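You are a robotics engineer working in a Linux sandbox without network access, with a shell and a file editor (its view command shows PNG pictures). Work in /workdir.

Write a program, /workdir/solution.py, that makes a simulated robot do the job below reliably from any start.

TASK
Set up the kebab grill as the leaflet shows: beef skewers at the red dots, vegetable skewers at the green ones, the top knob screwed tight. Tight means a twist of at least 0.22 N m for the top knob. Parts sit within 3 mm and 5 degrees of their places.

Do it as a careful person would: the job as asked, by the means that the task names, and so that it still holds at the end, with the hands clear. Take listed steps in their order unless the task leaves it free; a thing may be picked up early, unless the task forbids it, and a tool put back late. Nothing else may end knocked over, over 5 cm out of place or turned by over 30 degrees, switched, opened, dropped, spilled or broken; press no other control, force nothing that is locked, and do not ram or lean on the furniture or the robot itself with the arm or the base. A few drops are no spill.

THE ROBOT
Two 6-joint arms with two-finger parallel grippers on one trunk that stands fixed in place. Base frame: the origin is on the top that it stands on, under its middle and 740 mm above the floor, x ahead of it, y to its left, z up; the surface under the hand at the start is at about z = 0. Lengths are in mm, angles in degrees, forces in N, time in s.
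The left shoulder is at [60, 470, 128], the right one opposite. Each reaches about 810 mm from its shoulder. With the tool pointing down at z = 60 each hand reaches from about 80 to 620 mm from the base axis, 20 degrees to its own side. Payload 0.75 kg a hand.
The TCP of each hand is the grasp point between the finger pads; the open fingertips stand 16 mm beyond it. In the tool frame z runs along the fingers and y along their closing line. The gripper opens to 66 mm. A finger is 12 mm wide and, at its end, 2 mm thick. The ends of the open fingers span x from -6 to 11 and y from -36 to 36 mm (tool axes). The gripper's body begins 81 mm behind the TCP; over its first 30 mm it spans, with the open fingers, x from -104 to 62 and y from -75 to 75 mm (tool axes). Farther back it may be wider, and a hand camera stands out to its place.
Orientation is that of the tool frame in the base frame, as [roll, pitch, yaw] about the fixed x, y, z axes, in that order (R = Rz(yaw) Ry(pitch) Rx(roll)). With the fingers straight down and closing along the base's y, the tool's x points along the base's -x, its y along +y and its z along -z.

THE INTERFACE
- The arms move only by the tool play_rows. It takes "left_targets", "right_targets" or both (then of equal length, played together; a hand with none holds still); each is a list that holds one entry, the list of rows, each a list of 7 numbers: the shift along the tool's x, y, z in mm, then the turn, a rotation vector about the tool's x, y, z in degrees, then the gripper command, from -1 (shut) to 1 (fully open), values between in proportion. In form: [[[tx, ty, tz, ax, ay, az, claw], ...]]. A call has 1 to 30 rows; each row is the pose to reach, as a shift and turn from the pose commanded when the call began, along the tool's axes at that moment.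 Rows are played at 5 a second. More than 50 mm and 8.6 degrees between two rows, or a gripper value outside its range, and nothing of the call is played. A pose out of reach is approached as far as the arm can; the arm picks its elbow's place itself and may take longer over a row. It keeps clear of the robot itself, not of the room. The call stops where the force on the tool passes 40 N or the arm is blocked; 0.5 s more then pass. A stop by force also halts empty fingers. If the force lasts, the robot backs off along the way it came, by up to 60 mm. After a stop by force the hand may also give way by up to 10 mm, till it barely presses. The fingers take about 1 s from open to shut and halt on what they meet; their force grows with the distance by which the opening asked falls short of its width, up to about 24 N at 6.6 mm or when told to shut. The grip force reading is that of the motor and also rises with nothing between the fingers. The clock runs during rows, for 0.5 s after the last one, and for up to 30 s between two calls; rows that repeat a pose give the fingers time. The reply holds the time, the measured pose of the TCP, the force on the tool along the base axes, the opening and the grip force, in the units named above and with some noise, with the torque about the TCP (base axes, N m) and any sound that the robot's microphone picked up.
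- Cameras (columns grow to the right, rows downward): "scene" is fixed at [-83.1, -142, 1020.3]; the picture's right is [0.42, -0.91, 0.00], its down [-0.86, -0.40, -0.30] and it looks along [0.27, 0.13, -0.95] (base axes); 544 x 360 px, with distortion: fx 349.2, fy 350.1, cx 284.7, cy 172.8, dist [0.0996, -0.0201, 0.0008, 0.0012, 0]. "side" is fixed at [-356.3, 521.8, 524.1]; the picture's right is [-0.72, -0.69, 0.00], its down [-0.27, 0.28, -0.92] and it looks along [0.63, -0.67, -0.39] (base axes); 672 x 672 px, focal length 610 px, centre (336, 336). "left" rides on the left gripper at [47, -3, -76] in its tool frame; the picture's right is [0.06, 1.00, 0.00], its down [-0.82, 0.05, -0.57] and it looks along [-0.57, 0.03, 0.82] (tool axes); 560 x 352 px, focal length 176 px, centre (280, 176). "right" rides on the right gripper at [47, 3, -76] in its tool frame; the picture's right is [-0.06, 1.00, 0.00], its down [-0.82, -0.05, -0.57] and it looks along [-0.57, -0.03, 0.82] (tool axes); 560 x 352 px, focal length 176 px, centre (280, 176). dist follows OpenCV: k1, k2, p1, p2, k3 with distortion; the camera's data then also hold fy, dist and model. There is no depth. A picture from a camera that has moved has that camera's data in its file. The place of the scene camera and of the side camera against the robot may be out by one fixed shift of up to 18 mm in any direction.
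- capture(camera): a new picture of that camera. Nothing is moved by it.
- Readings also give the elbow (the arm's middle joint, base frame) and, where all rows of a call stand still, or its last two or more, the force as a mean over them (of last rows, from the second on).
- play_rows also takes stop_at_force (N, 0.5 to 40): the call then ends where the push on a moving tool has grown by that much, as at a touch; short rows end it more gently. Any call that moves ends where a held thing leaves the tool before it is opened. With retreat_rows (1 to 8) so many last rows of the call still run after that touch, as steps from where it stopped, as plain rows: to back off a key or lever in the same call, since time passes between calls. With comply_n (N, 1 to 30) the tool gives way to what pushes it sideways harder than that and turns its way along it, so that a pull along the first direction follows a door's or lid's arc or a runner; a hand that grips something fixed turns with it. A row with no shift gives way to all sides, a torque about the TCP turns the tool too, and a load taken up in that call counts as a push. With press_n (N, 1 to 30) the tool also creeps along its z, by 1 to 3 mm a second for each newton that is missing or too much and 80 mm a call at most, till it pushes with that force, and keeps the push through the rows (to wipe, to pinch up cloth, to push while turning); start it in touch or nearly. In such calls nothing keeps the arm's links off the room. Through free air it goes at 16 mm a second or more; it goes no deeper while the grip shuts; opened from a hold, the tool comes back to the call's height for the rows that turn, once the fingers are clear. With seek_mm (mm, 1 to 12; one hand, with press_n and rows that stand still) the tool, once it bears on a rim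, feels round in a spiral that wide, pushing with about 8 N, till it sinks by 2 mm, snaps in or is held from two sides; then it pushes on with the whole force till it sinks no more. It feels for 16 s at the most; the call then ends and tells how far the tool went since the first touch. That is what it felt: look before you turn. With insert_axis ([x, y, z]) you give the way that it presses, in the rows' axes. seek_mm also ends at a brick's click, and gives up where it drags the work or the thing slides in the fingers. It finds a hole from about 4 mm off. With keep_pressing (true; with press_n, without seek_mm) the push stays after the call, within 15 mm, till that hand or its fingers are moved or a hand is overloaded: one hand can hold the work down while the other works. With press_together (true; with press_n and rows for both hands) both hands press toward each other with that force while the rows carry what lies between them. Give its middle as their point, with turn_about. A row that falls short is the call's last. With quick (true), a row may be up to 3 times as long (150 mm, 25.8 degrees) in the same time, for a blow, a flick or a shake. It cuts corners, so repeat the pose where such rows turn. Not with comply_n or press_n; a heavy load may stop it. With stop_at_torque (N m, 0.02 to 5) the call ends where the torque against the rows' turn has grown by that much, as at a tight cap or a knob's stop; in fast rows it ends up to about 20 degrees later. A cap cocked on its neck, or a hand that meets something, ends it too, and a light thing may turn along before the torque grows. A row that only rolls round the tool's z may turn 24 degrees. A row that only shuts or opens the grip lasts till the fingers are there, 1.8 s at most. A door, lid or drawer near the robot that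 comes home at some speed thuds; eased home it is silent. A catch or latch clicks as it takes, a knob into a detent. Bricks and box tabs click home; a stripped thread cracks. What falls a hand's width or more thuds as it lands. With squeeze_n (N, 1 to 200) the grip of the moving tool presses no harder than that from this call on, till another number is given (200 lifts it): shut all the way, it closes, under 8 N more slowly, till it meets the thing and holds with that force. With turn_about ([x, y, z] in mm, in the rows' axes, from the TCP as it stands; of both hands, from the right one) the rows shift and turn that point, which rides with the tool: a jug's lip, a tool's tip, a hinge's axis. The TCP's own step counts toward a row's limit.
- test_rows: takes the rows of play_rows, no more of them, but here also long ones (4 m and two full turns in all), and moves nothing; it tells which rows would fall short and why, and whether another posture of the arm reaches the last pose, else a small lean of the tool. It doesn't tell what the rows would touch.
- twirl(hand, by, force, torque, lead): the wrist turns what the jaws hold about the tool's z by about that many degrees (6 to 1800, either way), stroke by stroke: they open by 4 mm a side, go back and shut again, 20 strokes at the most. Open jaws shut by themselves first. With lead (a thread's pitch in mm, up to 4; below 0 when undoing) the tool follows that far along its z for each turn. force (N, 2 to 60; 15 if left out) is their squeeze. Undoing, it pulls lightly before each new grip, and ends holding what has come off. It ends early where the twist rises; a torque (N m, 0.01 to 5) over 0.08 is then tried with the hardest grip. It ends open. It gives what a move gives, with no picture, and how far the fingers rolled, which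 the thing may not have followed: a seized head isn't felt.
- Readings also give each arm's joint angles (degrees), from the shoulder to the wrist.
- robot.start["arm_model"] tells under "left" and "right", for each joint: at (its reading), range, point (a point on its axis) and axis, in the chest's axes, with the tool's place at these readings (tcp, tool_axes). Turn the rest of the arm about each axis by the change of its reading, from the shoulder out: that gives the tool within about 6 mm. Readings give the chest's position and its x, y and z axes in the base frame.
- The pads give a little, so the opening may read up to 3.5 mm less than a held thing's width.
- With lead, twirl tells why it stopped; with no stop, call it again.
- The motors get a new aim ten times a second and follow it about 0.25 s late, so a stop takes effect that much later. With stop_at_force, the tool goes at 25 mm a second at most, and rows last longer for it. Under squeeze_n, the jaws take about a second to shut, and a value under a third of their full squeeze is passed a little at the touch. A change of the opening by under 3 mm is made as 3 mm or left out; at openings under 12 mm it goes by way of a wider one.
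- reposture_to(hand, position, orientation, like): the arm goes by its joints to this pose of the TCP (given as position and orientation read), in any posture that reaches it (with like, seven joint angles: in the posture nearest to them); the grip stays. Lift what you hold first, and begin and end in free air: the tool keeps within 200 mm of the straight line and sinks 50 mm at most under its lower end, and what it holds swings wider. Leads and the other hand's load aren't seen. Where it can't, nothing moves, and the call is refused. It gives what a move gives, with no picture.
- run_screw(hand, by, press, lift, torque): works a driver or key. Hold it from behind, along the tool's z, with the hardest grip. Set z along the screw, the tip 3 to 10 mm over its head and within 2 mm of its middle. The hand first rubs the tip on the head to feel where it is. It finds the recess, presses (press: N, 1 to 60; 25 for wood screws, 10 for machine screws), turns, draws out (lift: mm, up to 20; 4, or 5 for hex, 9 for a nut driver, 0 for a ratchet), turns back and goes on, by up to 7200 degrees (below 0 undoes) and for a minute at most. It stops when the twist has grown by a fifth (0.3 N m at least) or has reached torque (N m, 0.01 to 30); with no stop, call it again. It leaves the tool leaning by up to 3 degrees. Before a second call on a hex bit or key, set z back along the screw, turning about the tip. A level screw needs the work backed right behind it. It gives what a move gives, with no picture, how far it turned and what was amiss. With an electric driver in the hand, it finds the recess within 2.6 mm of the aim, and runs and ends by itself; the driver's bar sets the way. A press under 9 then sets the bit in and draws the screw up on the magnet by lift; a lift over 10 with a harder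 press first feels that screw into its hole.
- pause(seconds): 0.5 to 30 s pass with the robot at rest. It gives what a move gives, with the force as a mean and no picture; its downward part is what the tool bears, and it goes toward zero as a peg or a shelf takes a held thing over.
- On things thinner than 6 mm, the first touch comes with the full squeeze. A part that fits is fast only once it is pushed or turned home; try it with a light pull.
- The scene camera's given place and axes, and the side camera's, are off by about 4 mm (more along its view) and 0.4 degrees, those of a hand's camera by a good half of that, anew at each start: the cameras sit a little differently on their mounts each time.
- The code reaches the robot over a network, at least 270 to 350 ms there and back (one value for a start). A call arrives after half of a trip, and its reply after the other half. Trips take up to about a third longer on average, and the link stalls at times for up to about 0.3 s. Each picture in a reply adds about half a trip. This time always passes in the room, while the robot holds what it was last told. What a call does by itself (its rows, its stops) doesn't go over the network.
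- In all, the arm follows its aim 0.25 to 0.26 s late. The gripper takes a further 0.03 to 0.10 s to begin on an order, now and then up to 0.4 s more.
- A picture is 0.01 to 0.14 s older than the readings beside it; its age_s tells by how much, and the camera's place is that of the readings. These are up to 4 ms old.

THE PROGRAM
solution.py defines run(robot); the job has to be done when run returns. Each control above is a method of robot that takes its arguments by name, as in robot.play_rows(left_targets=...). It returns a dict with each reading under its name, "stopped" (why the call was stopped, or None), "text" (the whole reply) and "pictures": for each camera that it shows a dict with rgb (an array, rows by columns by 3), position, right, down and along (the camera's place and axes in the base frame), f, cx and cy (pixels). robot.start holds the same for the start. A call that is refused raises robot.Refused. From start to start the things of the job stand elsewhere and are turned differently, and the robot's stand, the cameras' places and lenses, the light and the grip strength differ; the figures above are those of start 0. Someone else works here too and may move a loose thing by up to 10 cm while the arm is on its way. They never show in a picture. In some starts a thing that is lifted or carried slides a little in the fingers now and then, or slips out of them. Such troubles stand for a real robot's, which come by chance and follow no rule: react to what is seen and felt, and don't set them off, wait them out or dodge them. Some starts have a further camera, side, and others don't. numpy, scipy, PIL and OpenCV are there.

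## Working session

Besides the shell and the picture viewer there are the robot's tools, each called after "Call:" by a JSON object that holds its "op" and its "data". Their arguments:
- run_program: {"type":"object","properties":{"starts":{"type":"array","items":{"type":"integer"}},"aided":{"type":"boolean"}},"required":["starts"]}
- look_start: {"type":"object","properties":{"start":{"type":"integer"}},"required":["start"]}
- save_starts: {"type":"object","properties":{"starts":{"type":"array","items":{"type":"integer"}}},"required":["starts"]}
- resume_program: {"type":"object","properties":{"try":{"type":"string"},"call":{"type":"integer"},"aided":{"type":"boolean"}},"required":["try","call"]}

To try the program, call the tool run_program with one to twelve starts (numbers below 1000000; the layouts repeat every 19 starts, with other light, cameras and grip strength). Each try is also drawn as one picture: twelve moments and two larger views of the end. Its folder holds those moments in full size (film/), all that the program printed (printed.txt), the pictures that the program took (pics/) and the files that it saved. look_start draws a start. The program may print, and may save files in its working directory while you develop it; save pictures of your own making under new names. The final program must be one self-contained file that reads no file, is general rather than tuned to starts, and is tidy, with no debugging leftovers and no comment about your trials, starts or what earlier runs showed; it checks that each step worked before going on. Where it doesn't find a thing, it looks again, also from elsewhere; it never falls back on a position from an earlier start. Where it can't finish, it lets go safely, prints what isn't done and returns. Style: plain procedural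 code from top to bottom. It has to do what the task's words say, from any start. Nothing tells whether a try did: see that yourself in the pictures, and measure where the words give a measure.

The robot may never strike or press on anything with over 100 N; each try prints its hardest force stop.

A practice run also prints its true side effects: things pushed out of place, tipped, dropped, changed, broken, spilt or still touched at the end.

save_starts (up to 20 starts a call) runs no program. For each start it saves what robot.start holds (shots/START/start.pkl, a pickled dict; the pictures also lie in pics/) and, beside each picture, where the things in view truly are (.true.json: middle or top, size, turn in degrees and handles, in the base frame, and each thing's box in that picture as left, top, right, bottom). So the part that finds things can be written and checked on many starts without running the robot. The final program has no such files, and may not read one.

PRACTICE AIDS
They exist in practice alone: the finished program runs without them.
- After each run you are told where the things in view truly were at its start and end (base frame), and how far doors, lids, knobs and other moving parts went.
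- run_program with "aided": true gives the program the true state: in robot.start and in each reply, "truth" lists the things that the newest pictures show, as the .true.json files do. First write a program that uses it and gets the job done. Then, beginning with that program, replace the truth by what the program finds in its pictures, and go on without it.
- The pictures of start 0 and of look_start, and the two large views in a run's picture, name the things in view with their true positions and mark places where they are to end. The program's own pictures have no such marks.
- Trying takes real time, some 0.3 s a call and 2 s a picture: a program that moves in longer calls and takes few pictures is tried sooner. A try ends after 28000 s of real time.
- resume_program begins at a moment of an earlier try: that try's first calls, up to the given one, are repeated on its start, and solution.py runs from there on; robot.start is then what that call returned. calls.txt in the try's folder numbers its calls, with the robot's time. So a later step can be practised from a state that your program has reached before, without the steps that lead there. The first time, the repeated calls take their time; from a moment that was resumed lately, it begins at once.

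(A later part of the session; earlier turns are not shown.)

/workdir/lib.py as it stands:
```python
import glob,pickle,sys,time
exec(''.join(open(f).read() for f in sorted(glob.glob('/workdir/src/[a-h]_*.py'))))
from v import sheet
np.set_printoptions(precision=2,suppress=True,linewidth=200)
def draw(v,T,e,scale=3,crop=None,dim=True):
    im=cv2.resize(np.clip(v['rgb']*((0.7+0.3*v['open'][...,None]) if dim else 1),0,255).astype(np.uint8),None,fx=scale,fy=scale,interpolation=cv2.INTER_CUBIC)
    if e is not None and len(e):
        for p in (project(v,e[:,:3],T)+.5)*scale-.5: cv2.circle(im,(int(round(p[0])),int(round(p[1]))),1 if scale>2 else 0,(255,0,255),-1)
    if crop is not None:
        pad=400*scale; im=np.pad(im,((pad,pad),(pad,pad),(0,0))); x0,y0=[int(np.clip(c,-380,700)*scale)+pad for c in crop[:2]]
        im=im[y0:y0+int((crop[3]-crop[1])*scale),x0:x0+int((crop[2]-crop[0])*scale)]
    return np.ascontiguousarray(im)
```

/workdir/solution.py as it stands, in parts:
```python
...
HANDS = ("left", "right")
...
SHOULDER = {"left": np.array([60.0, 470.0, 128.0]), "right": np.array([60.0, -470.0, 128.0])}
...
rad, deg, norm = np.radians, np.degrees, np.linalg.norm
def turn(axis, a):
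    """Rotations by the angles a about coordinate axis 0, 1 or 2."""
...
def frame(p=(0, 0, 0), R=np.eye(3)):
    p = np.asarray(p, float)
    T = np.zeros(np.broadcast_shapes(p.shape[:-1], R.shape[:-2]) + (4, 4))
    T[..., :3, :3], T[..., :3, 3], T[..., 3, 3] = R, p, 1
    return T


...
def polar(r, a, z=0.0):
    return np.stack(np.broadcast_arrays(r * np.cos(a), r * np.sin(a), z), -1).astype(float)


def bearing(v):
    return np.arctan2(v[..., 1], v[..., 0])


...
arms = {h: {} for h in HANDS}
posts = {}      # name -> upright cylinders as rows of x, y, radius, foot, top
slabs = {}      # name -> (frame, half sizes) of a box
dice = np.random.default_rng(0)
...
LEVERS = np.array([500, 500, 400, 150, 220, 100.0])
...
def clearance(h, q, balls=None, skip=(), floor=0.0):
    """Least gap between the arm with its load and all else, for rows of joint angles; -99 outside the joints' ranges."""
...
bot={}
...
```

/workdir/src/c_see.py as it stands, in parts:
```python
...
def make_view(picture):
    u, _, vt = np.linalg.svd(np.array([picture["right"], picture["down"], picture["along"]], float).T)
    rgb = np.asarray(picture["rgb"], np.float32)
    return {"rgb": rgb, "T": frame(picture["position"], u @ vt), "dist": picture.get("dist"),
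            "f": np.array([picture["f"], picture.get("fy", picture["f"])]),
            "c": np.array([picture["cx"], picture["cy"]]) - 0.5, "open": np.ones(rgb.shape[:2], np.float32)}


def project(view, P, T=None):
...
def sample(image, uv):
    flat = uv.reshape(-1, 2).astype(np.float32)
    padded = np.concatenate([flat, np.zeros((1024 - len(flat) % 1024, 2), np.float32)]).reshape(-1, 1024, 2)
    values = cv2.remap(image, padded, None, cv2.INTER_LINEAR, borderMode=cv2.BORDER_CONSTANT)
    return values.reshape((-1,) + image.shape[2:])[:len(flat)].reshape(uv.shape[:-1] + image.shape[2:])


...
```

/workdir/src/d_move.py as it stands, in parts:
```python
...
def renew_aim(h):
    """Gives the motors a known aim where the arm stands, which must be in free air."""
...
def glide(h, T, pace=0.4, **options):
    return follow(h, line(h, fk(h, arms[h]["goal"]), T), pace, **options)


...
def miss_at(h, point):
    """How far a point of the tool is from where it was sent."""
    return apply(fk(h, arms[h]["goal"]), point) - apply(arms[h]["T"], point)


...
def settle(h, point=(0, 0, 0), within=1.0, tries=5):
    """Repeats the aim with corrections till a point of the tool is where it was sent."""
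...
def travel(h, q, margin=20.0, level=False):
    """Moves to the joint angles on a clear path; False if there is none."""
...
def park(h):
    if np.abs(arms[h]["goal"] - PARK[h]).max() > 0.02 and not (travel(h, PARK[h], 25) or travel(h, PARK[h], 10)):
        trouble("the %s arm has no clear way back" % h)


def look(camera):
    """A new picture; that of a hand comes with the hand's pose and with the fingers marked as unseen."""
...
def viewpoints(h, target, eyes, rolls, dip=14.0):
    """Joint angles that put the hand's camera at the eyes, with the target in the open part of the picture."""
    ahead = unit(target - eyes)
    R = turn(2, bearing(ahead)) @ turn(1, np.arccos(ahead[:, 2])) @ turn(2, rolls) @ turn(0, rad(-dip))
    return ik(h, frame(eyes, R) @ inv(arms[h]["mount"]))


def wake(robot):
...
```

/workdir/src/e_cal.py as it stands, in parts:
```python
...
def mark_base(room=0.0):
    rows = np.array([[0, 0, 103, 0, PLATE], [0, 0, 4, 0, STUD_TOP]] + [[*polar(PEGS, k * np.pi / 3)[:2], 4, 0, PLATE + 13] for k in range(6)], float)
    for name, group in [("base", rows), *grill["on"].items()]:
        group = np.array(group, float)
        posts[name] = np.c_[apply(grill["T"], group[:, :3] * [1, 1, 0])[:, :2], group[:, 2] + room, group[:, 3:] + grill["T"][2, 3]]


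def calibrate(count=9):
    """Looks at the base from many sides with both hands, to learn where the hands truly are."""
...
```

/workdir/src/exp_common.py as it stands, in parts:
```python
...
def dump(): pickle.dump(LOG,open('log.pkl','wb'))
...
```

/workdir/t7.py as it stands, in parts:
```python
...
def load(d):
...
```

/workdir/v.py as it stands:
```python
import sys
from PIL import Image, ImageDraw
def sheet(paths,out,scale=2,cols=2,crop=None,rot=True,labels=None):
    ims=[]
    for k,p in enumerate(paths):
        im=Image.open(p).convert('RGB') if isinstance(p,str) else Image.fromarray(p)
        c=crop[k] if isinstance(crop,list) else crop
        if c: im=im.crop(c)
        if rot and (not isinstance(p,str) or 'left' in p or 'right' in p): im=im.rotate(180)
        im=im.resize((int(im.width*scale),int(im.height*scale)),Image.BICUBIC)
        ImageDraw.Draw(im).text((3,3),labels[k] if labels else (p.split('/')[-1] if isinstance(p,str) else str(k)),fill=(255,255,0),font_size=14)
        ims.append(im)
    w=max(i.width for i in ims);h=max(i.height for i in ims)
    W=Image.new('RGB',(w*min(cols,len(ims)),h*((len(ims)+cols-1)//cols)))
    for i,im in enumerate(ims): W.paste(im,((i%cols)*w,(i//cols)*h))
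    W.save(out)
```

View /workdir/view/a.png

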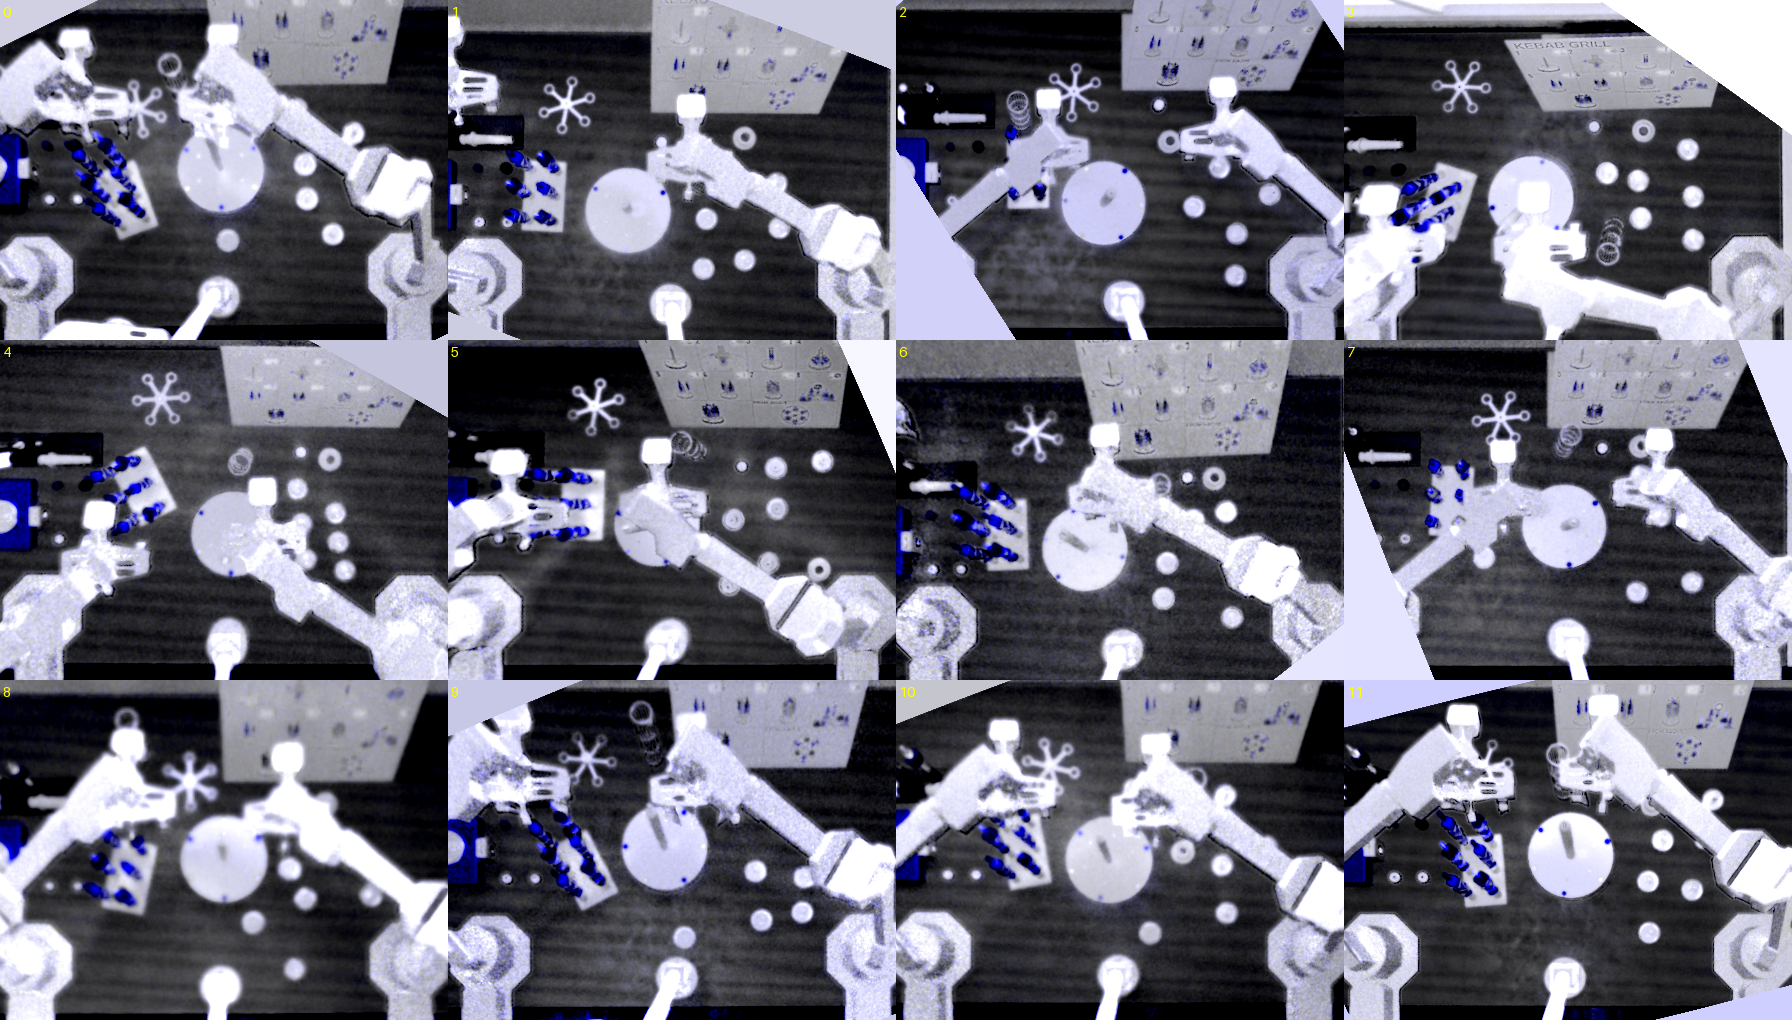

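```bash
cd /workdir && cat > src/f_survey.py <<'E'
# ---------------------------------------------------------------- survey of the table from above

CELL = 2.5
GRID = np.stack(np.meshgrid(np.arange(-100, 760, CELL), np.arange(-560, 560, CELL), [0.0], indexing="ij"), -1)[:, :, 0]
PATCH = np.stack(np.meshgrid(*[np.arange(-50, 51) * CELL] * 2, indexing="ij"), -1)
RACK = np.array([[i * 62.0, j * 62.0, 0] for i in (-1, 0, 1) for j in (-0.5, 0.5)])


def add_shades(view):
    """Adds maps of how grey, light, red and green each pixel is against the wood of the table."""
    logs = np.log(view["rgb"] + 6)
    warm, plum, light = logs @ [1, 0, -1], logs @ [1, -2, 1], logs.mean(-1)
    table = GRID[(GRID[..., 0] > 0) & (GRID[..., 0] < 560) & (np.abs(GRID[..., 1]) < 400)][::7]
    uv = project(view, table)
    wood = sample(np.dstack([warm, plum, light]).astype(np.float32), uv[sample(view["open"], uv) > 0.99])
    wood = np.median(wood[wood[:, 0] >= np.percentile(wood[:, 0], 45)], 0)
    view["shades"] = np.dstack([np.clip((wood[0] - warm - 0.04) / 0.28, 0, 1), np.clip(light - wood[2], -1, 1),
                                np.clip((plum - wood[1] - 0.15) / 0.4, 0, 1), np.clip((wood[1] - plum - 0.15) / 0.3, 0, 1)]).astype(np.float32)
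    return view


def from_above(view, z):
    return sample(view["shades"], project(view, GRID + [0, 0, z]))


def band(r0, r1, at=(0, 0)):
    r = norm(PATCH - at, axis=-1)
    return np.clip(np.minimum(r - r0 if r0 else CELL, r1 - r) / CELL + 0.5, 0, 1)


def mean_in(image, mask):
    return cv2.filter2D(image, -1, (mask / mask.sum()).astype(np.float32), borderType=cv2.BORDER_REPLICATE)


def peaks(score, least, apart, count):
    """Places and heights of the best peaks of a score map."""
    score, found = score.copy(), []
    while len(found) < count and score.max() > least:
        at = GRID.reshape(-1, 3)[np.argmax(score)]
        found.append((at, float(score.max())))
        score[norm(GRID - at, axis=-1) < apart] = -9
    return found


def spot_base(view):
    top = from_above(view, PLATE)
    both = top[..., 0] + top[..., 1]
    found = peaks(np.minimum(mean_in(top[..., 0], band(60, 97)), mean_in(both, band(85, 99)) - mean_in(both, band(104, 116))), 0.45, 200, 1)
    return found[0][0] if found else None


def star_mask(yaw, grow):
    mask = band(0, 12 + grow)
    for a in yaw + np.arange(6) * np.pi / 3:
        along, across = PATCH @ [np.cos(a), np.sin(a)], PATCH @ [-np.sin(a), np.cos(a)]
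        spoke = np.clip((2.5 + grow - np.abs(across)) / CELL + 0.5, 0, 1) * (along > 0) * (along < PEGS - 9)
        mask = np.maximum.reduce([mask, spoke, band(max(8 - grow, 0), 11 + grow, polar(PEGS, a)[:2])])
    return mask


def part_scores(view):
    """For each kind of part, how well it would explain the picture at each place, and its best turn there."""
    grey, light = np.moveaxis(from_above(view, 12)[..., :2], -1, 0)
    body, hole, round_it = mean_in(grey, band(15, 25)), mean_in(grey, band(0, 8)), mean_in(grey, band(31, 40))
    scores = {"cup": np.minimum(body, hole + 0.1) - round_it,
              "collar": body - round_it - 0.8 * hole + 0.4 * mean_in(light, band(15, 25)),
              "knob": np.minimum(mean_in(grey, band(0, 14)) - mean_in(grey, band(21, 29)), -1.3 * mean_in(light, band(0, 6)))}
    wires = [from_above(view, z)[..., 0] for z in (163, 120, 80, 40)]
    edge = [mean_in(g, band(20, 24)) - mean_in(g, band(27, 31)) for g in wires]
    scores["guard"] = np.minimum(2 * edge[0] - 0.8 * mean_in(wires[0], band(0, 15)), 6 * np.mean(edge[1:], 0) + 0.1)
    turns = {}
    grey = from_above(view, 4)[..., 0]
    yaws = rad(np.arange(0, 60, 4))
    stars = np.array([mean_in(grey, star_mask(a, 0)) - 1.5 * mean_in(grey, band(0, 82) * (1 - star_mask(a, 5))) for a in yaws])
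    scores["star"], turns["star"] = stars.max(0), yaws[stars.argmax(0)]
    return scores, turns


def skewer_scores(view):
    """How well a beef or a vegetable skewer, standing at each place, would explain the picture."""
    return np.mean([from_above(view, z)[..., 2:] for z in np.arange(50, 195, 12)], 0)


def spot_rack(view):
    food = skewer_scores(view).max(-1)
    food = mean_in(food, band(0, 6)) - 0.7 * mean_in(food, band(22, 34))
    yaws = rad(np.arange(0, 180, 3))
    racks = np.array([mean_in(food, sum(band(0, 3, p[:2]) for p in RACK @ turn(2, a).T)) for a in yaws])
    found = peaks(racks.max(0), 0.12, 200, 1)
    return frame(found[0][0], turn(2, yaws[np.argmax(racks.max((1, 2)))])) if found else None


def spot_leaflet(view):
    """The middle of the leaflet's foot, with x into the leaflet, and the foot's length; None if it isn't seen."""
    top = from_above(view, 5)
    paper = (cv2.GaussianBlur(top[..., 0], (0, 0), 1.5) > 0.3) & (top[..., 1] > -0.6) & (GRID[..., 0] > 380) & (GRID[..., 0] < 680)
    paper = ndimage.binary_opening(ndimage.binary_closing(paper, np.ones((3, 3))), np.ones((27, 45)))
    labels, n = ndimage.label(paper & (np.abs(GRID[..., 1]) < 480))
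    if not n:
        return None
    paper = labels == 1 + np.argmax(np.bincount(labels.ravel())[1:])
    columns = np.flatnonzero(paper.any(0))
    foot = GRID[paper.argmax(0)[columns], columns]
    foot = foot[foot[:, 0] < np.percentile(foot[:, 0], 20) + 25]
    slope, x = np.polyfit(foot[:, 1], foot[:, 0], 1)
    y = (foot[0, 1] + foot[-1, 1]) / 2
    return frame([x + slope * y, y, 0], turn(2, -np.arctan(slope))), foot[-1, 1] - foot[0, 1]


E
cat > src/x_data.py <<'E'
import pickle, time
OUT={}
def run(robot):
    try: main(robot)
    finally:
        for v in OUT.get('views',[]): v['rgb']=v['rgb'].astype(np.uint8); v.pop('shades',None); v['open']=v['open'].astype(np.uint8)
        OUT['arms']=arms; OUT['grill']=grill; pickle.dump(OUT,open('out.pkl','wb'))
def main(robot):
    t0=time.time(); wake(robot); OUT['views']=V=[]; OUT['truth']=robot.start.get('truth')
    posts['mast']=[[0,0,55,0,110],[-20,0,45,0,250],[-60,0,45,200,400],[-110,0,50,350,600]]
    slabs['leaflet']=(frame([440,-170,0],turn(1,rad(28)))@frame([100,0,160]),np.array([100,280,170]))
    slabs['wall']=(frame([800,0,0]),np.array([180,2000,2000]))
    slabs['kit']=(frame([450,750,0]),np.array([250,300,220]))
    slabs['unknown']=(frame([350,0,0]),np.array([350,380,210]))
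    for h in HANDS:
        renew_aim(h); T=arms[h]['T']; a=bearing(T[:3,3]-SHOULDER[h])
        glide(h,frame(T[:3,3]+polar(-45,a,60),turn(2,a)@turn(1,rad(-12))@turn(2,-a)@T[:3,:3]),1.0)
    slabs['post']=(frame([275,40,0]),np.array([70,90,260]))
    for h in HANDS: park(h)
    v=add_shades(look('scene')); V.append(v)
    at=spot_base(v); grill['T']=frame(at); del slabs['post']; mark_base(25)
    L=spot_leaflet(v)
    slabs['leaflet']=(L[0]@frame([-25,0,0],turn(1,rad(28)))@frame([100,0,160]),np.array([100,L[1]/2+30,170]))
    views=calibrate(7); V+=views
    print('cal',time.time()-t0,len(views),grill['T'][:3,3].round(1),at,[deg(arms[h]['offset']).round(1) for h in HANDS])
    v['T'][:2,3]+=grill['T'][:2,3]-at[:2]
    S,_=part_scores(v); shift=grill['T'][:2,3]-[t['centre'][:2] for t in OUT['truth'] if 'base' in t['name']][0]
    things={}
    for i,t in enumerate(OUT['truth']):
        x,y=t['centre'][:2]+shift
        if 'base' not in t['name']: posts[i]=[[x,y,max(t['size'][:2])/2+3,0,t['foot_top_z'][1]]]; things.setdefault(t['name'],[]).append(np.array([x,y,t['centre'][2]]))
    k=[p for p,s in peaks(S['knob'],.2,40,4) if p[1]<250 and p[0]>100]
    if k: things['knob']=[k[0]+[0,0,8]]
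    if len(OUT['truth'])>=15: del slabs['unknown']
    print({k:len(x) for k,x in things.items()}); OUT['things']=things
    for name,ps in things.items():
        p=ps[0]; h='left' if p[1]>60 else 'right'; far=1.35 if 'guard' in name or 'skewer' in name else 1
        for lo,hi in ((10,30),(45,65)):
            el=rad(dice.uniform(lo,hi,600)); d=dice.uniform(125,150,600)*far if 'unknown' not in slabs else dice.uniform(330,380,600)
            qs=viewpoints(h,p,p+polar(d*np.sin(el),dice.uniform(-np.pi,np.pi,600),d*np.cos(el)),dice.uniform(-np.pi,np.pi,600),10)
            qs=qs[clearance(h,qs)>14]
            if len(qs) and travel(h,qs[np.argmin(norm((qs-arms[h]['q'])*LEVERS,axis=1))],20):
                e0=miss_at(h,(0,0,0)); n0=bot['reply']['clock']; ok=settle(h)
                w=look(h); w.update(name=name,p=p); V.append(w); OUT.setdefault('settle',[]).append((e0,ok,bot['reply']['clock']-n0,miss_at(h,(0,0,0))))
        park(h) if name in ('knob',) or 'skewer' in name or 'star' in name else None
    print('real',time.time()-t0)
E
cat > mk.sh <<'E'
#!/bin/bash
cd /workdir && cat src/[a-h]_*.py "$@" > solution.py && python -c "import ast;ast.parse(open('solution.py').read())" && wc -l solution.py
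E
chmod +x mk.sh; ./mk.sh src/x_data.py
cat > t17.py <<'E'
exec(open('lib.py').read())
import json
def truth(s):
    th={}
    for f in glob.glob('/workdir/shots/%d/pics/*.true.json'%(s%19)):
        for t in json.load(open(f))['things']: th[(t['name'],tuple(t['centre']))]=t
    return list(th.values())
if __name__=='__main__':
  for s in (1,4,6):
    LOG=pickle.load(open('runs/004_start%d/log.pkl'%s,'rb'))
    v=add_shades(make_view([o for n,k,o,c in LOG if n=='capture' and k['camera']=='scene'][0]['pictures']['scene']))
    t0=time.time(); b=spot_base(v); S,Y=part_scores(v); R=spot_rack(v); L=spot_leaflet(v)
    print(s,b,time.time()-t0,R[:2,3],L[0][:2,3],L[1],[(t['name'][-6:],t['centre'][:2]) for t in truth(s)])
    for k in S: print(k,[(*p[:2].tolist(),round(x,2)) for p,x in peaks(S[k],0.05,40,9 if k=='cup' else 4)])
E
python t17.py
```

```text
889 solution.py
1 [217.5 112.5   0. ] 2.1344707012176514 [267.5 322.5] [ 470.   -173.75] 182.5 [('l base', [229.0, 104.0]), ('collar', [413.0, -183.0]), (' guard', [293.0, -71.0]), ('ip cup', [211.0, -90.0]), ('skewer', [208.0, 348.0]), ('ip cup', [88.0, -83.0]), ('skewer', [205.0, 286.0]), ('ip cup', [109.0, -185.0]), ('skewer', [267.0, 283.0]), ('ip cup', [190.0, -270.0]), ('skewer', [270.0, 345.0]), ('ip cup', [299.0, -152.0]), ('skewer', [332.0, 342.0]), ('ip cup', [300.0, -263.0]), ('skewer', [328.0, 280.0]), ('p star', [495.0, 260.0])]
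cup [(202.5, -85.0, 0.97), (80.0, -77.5, 0.97), (292.5, -260.0, 0.97), (100.0, -180.0, 0.96), (290.0, -147.5, 0.93), (182.5, -265.0, 0.92), (265.0, 535.0, 0.63), (400.0, -172.5, 0.61), (320.0, 342.5, 0.52)]
collar [(405.0, -180.0, 0.95), (460.0, 287.5, 0.34), (480.0, 227.5, 0.33), (522.5, 275.0, 0.33)]
knob [(195.0, 482.5, 0.81), (400.0, 25.0, 0.75), (192.5, 412.5, 0.65), (252.5, 540.0, 0.64)]
guard [(195.0, -62.5, 0.67), (87.5, -57.5, 0.59), (287.5, -67.5, 0.56), (370.0, -147.5, 0.56)]
star [(490.0, 265.0, 0.79), (405.0, 495.0, 0.32), (402.5, 455.0, 0.29), (292.5, -262.5, 0.27)]
4 [270.  80.   0.] 2.2278358936309814 [247.5 305. ] [ 479.43 -203.75] 292.5 [('l base', [270.0, 69.0]), ('collar', [428.0, -203.0]), (' guard', [188.0, -128.0]), ('ip cup', [211.0, -194.0]), ('skewer', [207.0, 339.0]), ('ip cup', [324.0, -112.0]), ('skewer', [187.0, 280.0]), ('ip cup', [381.0, -314.0]), ('skewer', [246.0, 260.0]), ('ip cup', [263.0, -325.0]), ('skewer', [266.0, 319.0]), ('ip cup', [155.0, -325.0]), ('skewer', [325.0, 299.0]), ('ip cup', [304.0, -189.0]), ('skewer', [305.0, 240.0]), ('p star', [541.0, 252.0])]
cup [(300.0, -175.0, 0.97), (207.5, -180.0, 0.97), (377.5, -297.5, 0.96), (152.5, -312.5, 0.96), (260.0, -310.0, 0.95), (317.5, -97.5, 0.94), (182.5, 292.5, 0.6), (315.0, 302.5, 0.59), (432.5, -190.0, 0.54)]
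collar [(425.0, -187.5, 0.82), (497.5, 267.5, 0.31), (550.0, 232.5, 0.29), (555.0, 297.5, 0.27)]
knob [(190.0, 492.5, 0.7), (440.0, -67.5, 0.61), (142.5, 485.0, 0.52), (157.5, -317.5, 0.45)]
guard [(445.0, -190.0, 1.02), (355.0, -112.5, 0.68), (337.5, -177.5, 0.64), (185.0, -117.5, 0.58)]
star [(535.0, 270.0, 0.73), (385.0, 522.5, 0.32), (387.5, 480.0, 0.3), (377.5, -300.0, 0.27)]
6 [247.5   0.    0. ] 2.2669179439544678 [295. 240.] [ 545.68 -298.75] 162.5 [('l base', [238.0, 12.0]), ('collar', [480.0, -215.0]), (' guard', [493.0, -15.0]), ('ip cup', [126.0, -256.0]), ('skewer', [210.0, 255.0]), ('ip cup', [409.0, -351.0]), ('skewer', [230.0, 197.0]), ('ip cup', [260.0, -203.0]), ('skewer', [289.0, 217.0]), ('ip cup', [219.0, -289.0]), ('skewer', [268.0, 276.0]), ('ip cup', [369.0, -183.0]), ('skewer', [327.0, 296.0]), ('ip cup', [344.0, -276.0]), ('skewer', [347.0, 238.0]), ('p star', [563.0, 196.0])]
cup [(275.0, -215.0, 0.97), (140.0, -270.0, 0.97), (360.0, -290.0, 0.97), (385.0, -197.5, 0.96), (425.0, -365.0, 0.96), (232.5, -302.5, 0.96), (490.0, -225.0, 0.68), (340.0, 470.0, 0.62), (335.0, 275.0, 0.49)]
collar [(497.5, -227.5, 0.8), (537.5, 177.5, 0.29), (610.0, 192.5, 0.27), (552.5, 215.0, 0.24)]
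knob [(450.0, -120.0, 0.86), (262.5, 347.5, 0.75), (262.5, 417.5, 0.75), (350.0, 480.0, 0.64)]
guard [(117.5, -240.0, 0.65), (235.0, -195.0, 0.65), (200.0, -270.0, 0.52), (525.0, 157.5, 0.38)]
star [(580.0, 187.5, 0.67), (480.0, 437.5, 0.31), (477.5, 397.5, 0.29), (275.0, -217.5, 0.27)]
```

```bash
cd /workdir && cat > t18.py <<'E'
exec(open('lib.py').read())
ims=[]
for s in (1,4,6):
    LOG=pickle.load(open('runs/004_start%d/log.pkl'%s,'rb'))
    v=add_shades(make_view([o for n,k,o,c in LOG if n=='capture' and k['camera']=='scene'][0]['pictures']['scene']))
    t=from_above(v,5)
    ims+=[sample(v['rgb'],project(v,GRID)).astype(np.uint8),np.dstack([t[...,0]*255]*3).astype(np.uint8),np.dstack([t[...,1]*127+128]*3).astype(np.uint8)]
sheet(ims,'view/a.png',1.3,3)
E
python t18.py
```

```text
(no output)
```

View /workdir/view/a.png

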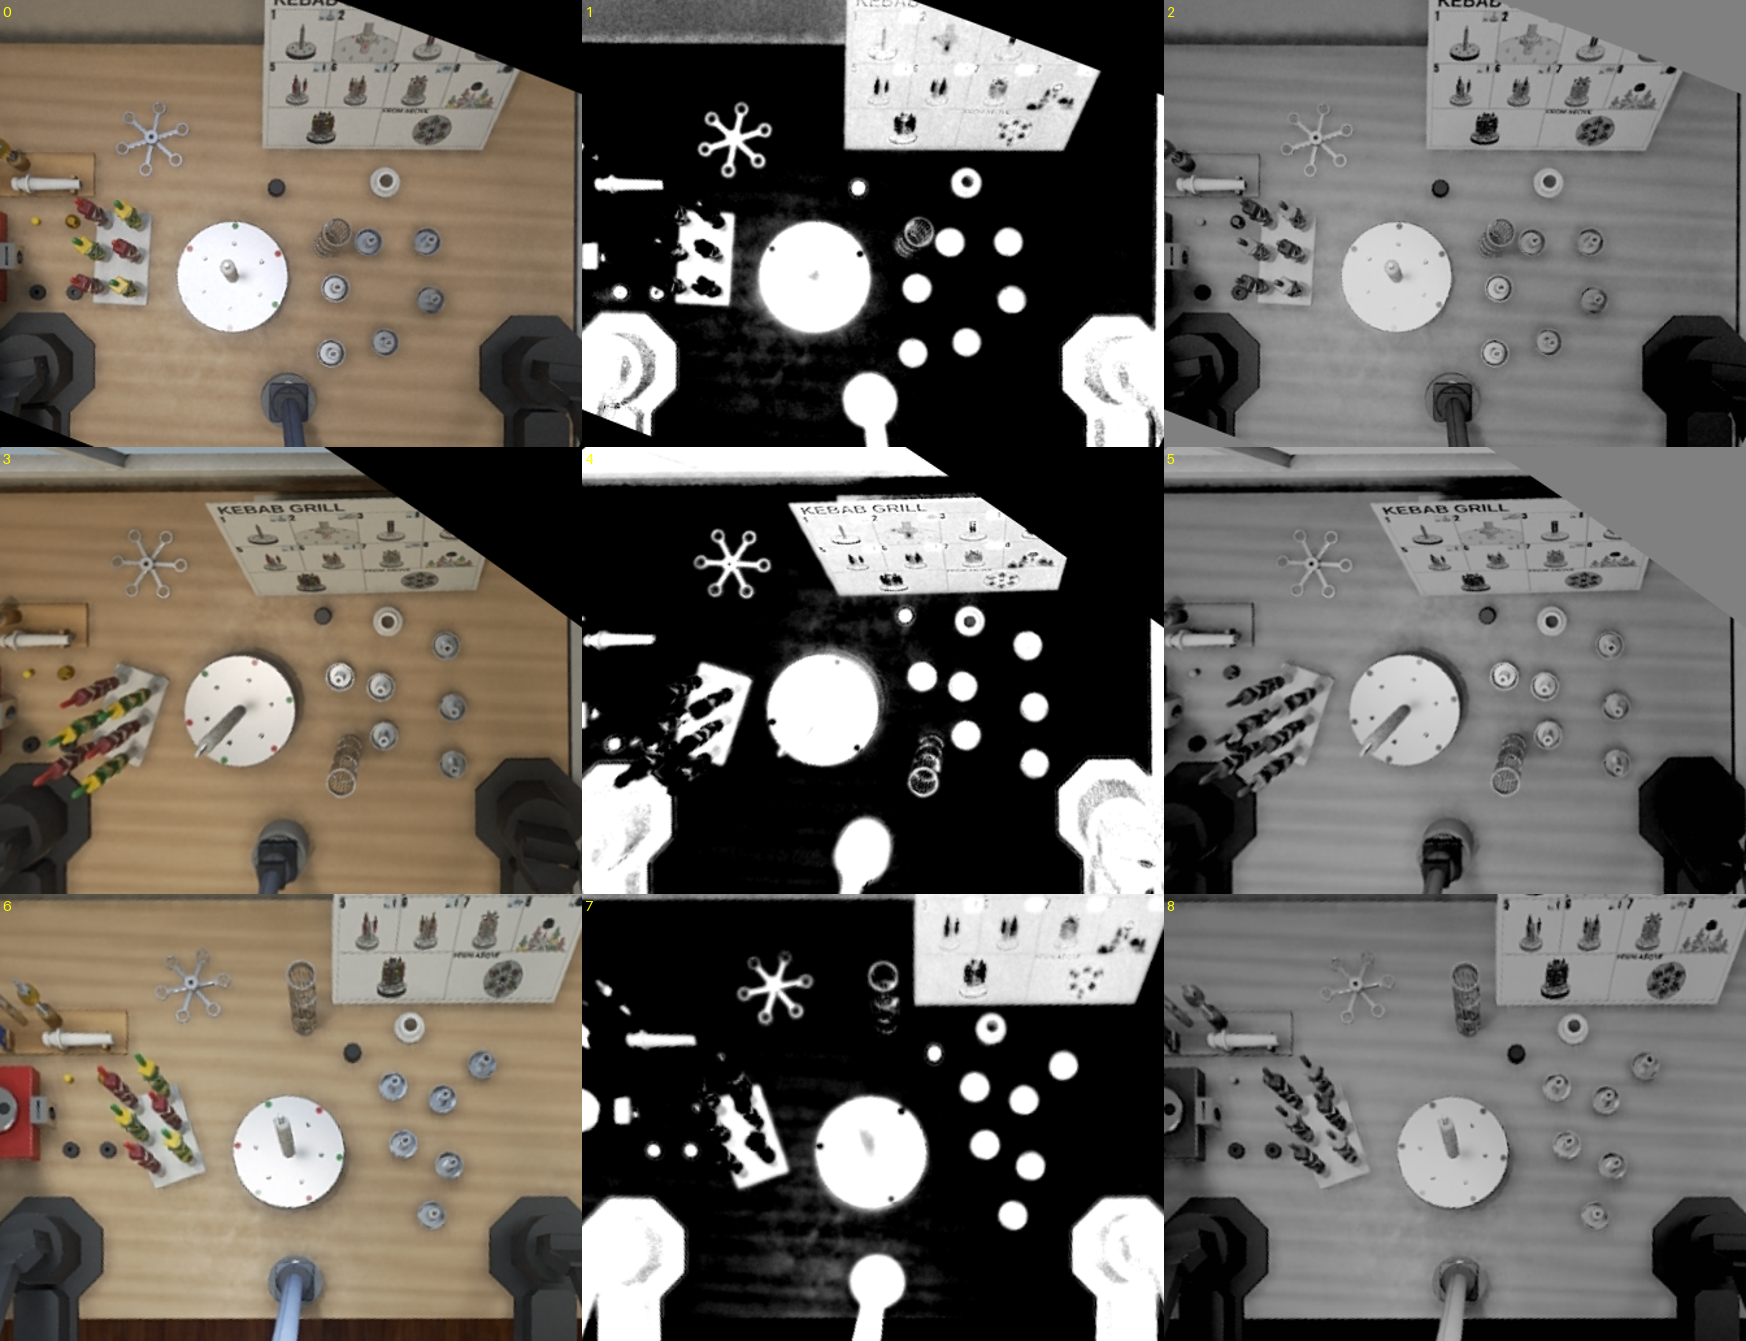

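```bash
cd /workdir && python - <<'E'
s=open('src/f_survey.py').read()
s=s.replace('''    paper = (cv2.GaussianBlur(top[..., 0], (0, 0), 1.5) > 0.3) & (top[..., 1] > -0.6) & (GRID[..., 0] > 380) & (GRID[..., 0] < 680)
    paper = ndimage.binary_opening(ndimage.binary_closing(paper, np.ones((3, 3))), np.ones((27, 45)))
''','''    paper = (cv2.GaussianBlur(top[..., 0], (0, 0), 1) > 0.4) & (GRID[..., 0] > 380) & (GRID[..., 0] < 680)
    paper |= (top[..., 2:].max(-1) > 0.2) | (top[..., 1] < -0.5)
    paper = ndimage.binary_opening(ndimage.binary_fill_holes(paper & (GRID[..., 0] > 380)), np.ones((27, 45)))
''')
open('src/f_survey.py','w').write(s)
E
python t17.py | grep -v '^[a-z]' | cut -c1-100; ./mk.sh src/x_data.py
```

```text
1 [217.5 112.5   0. ] 2.41831636428833 [267.5 322.5] [ 471.91 -162.5 ] 430.0 [('l base', [229.0, 104
4 [270.  80.   0.] 2.369152545928955 [247.5 305. ] [ 479.33 -140.  ] 435.0 [('l base', [270.0, 69.0]
6 [247.5   0.    0. ] 2.307237148284912 [295. 240.] [ 547.66 -280.  ] 395.0 [('l base', [238.0, 12.0
890 solution.py
```

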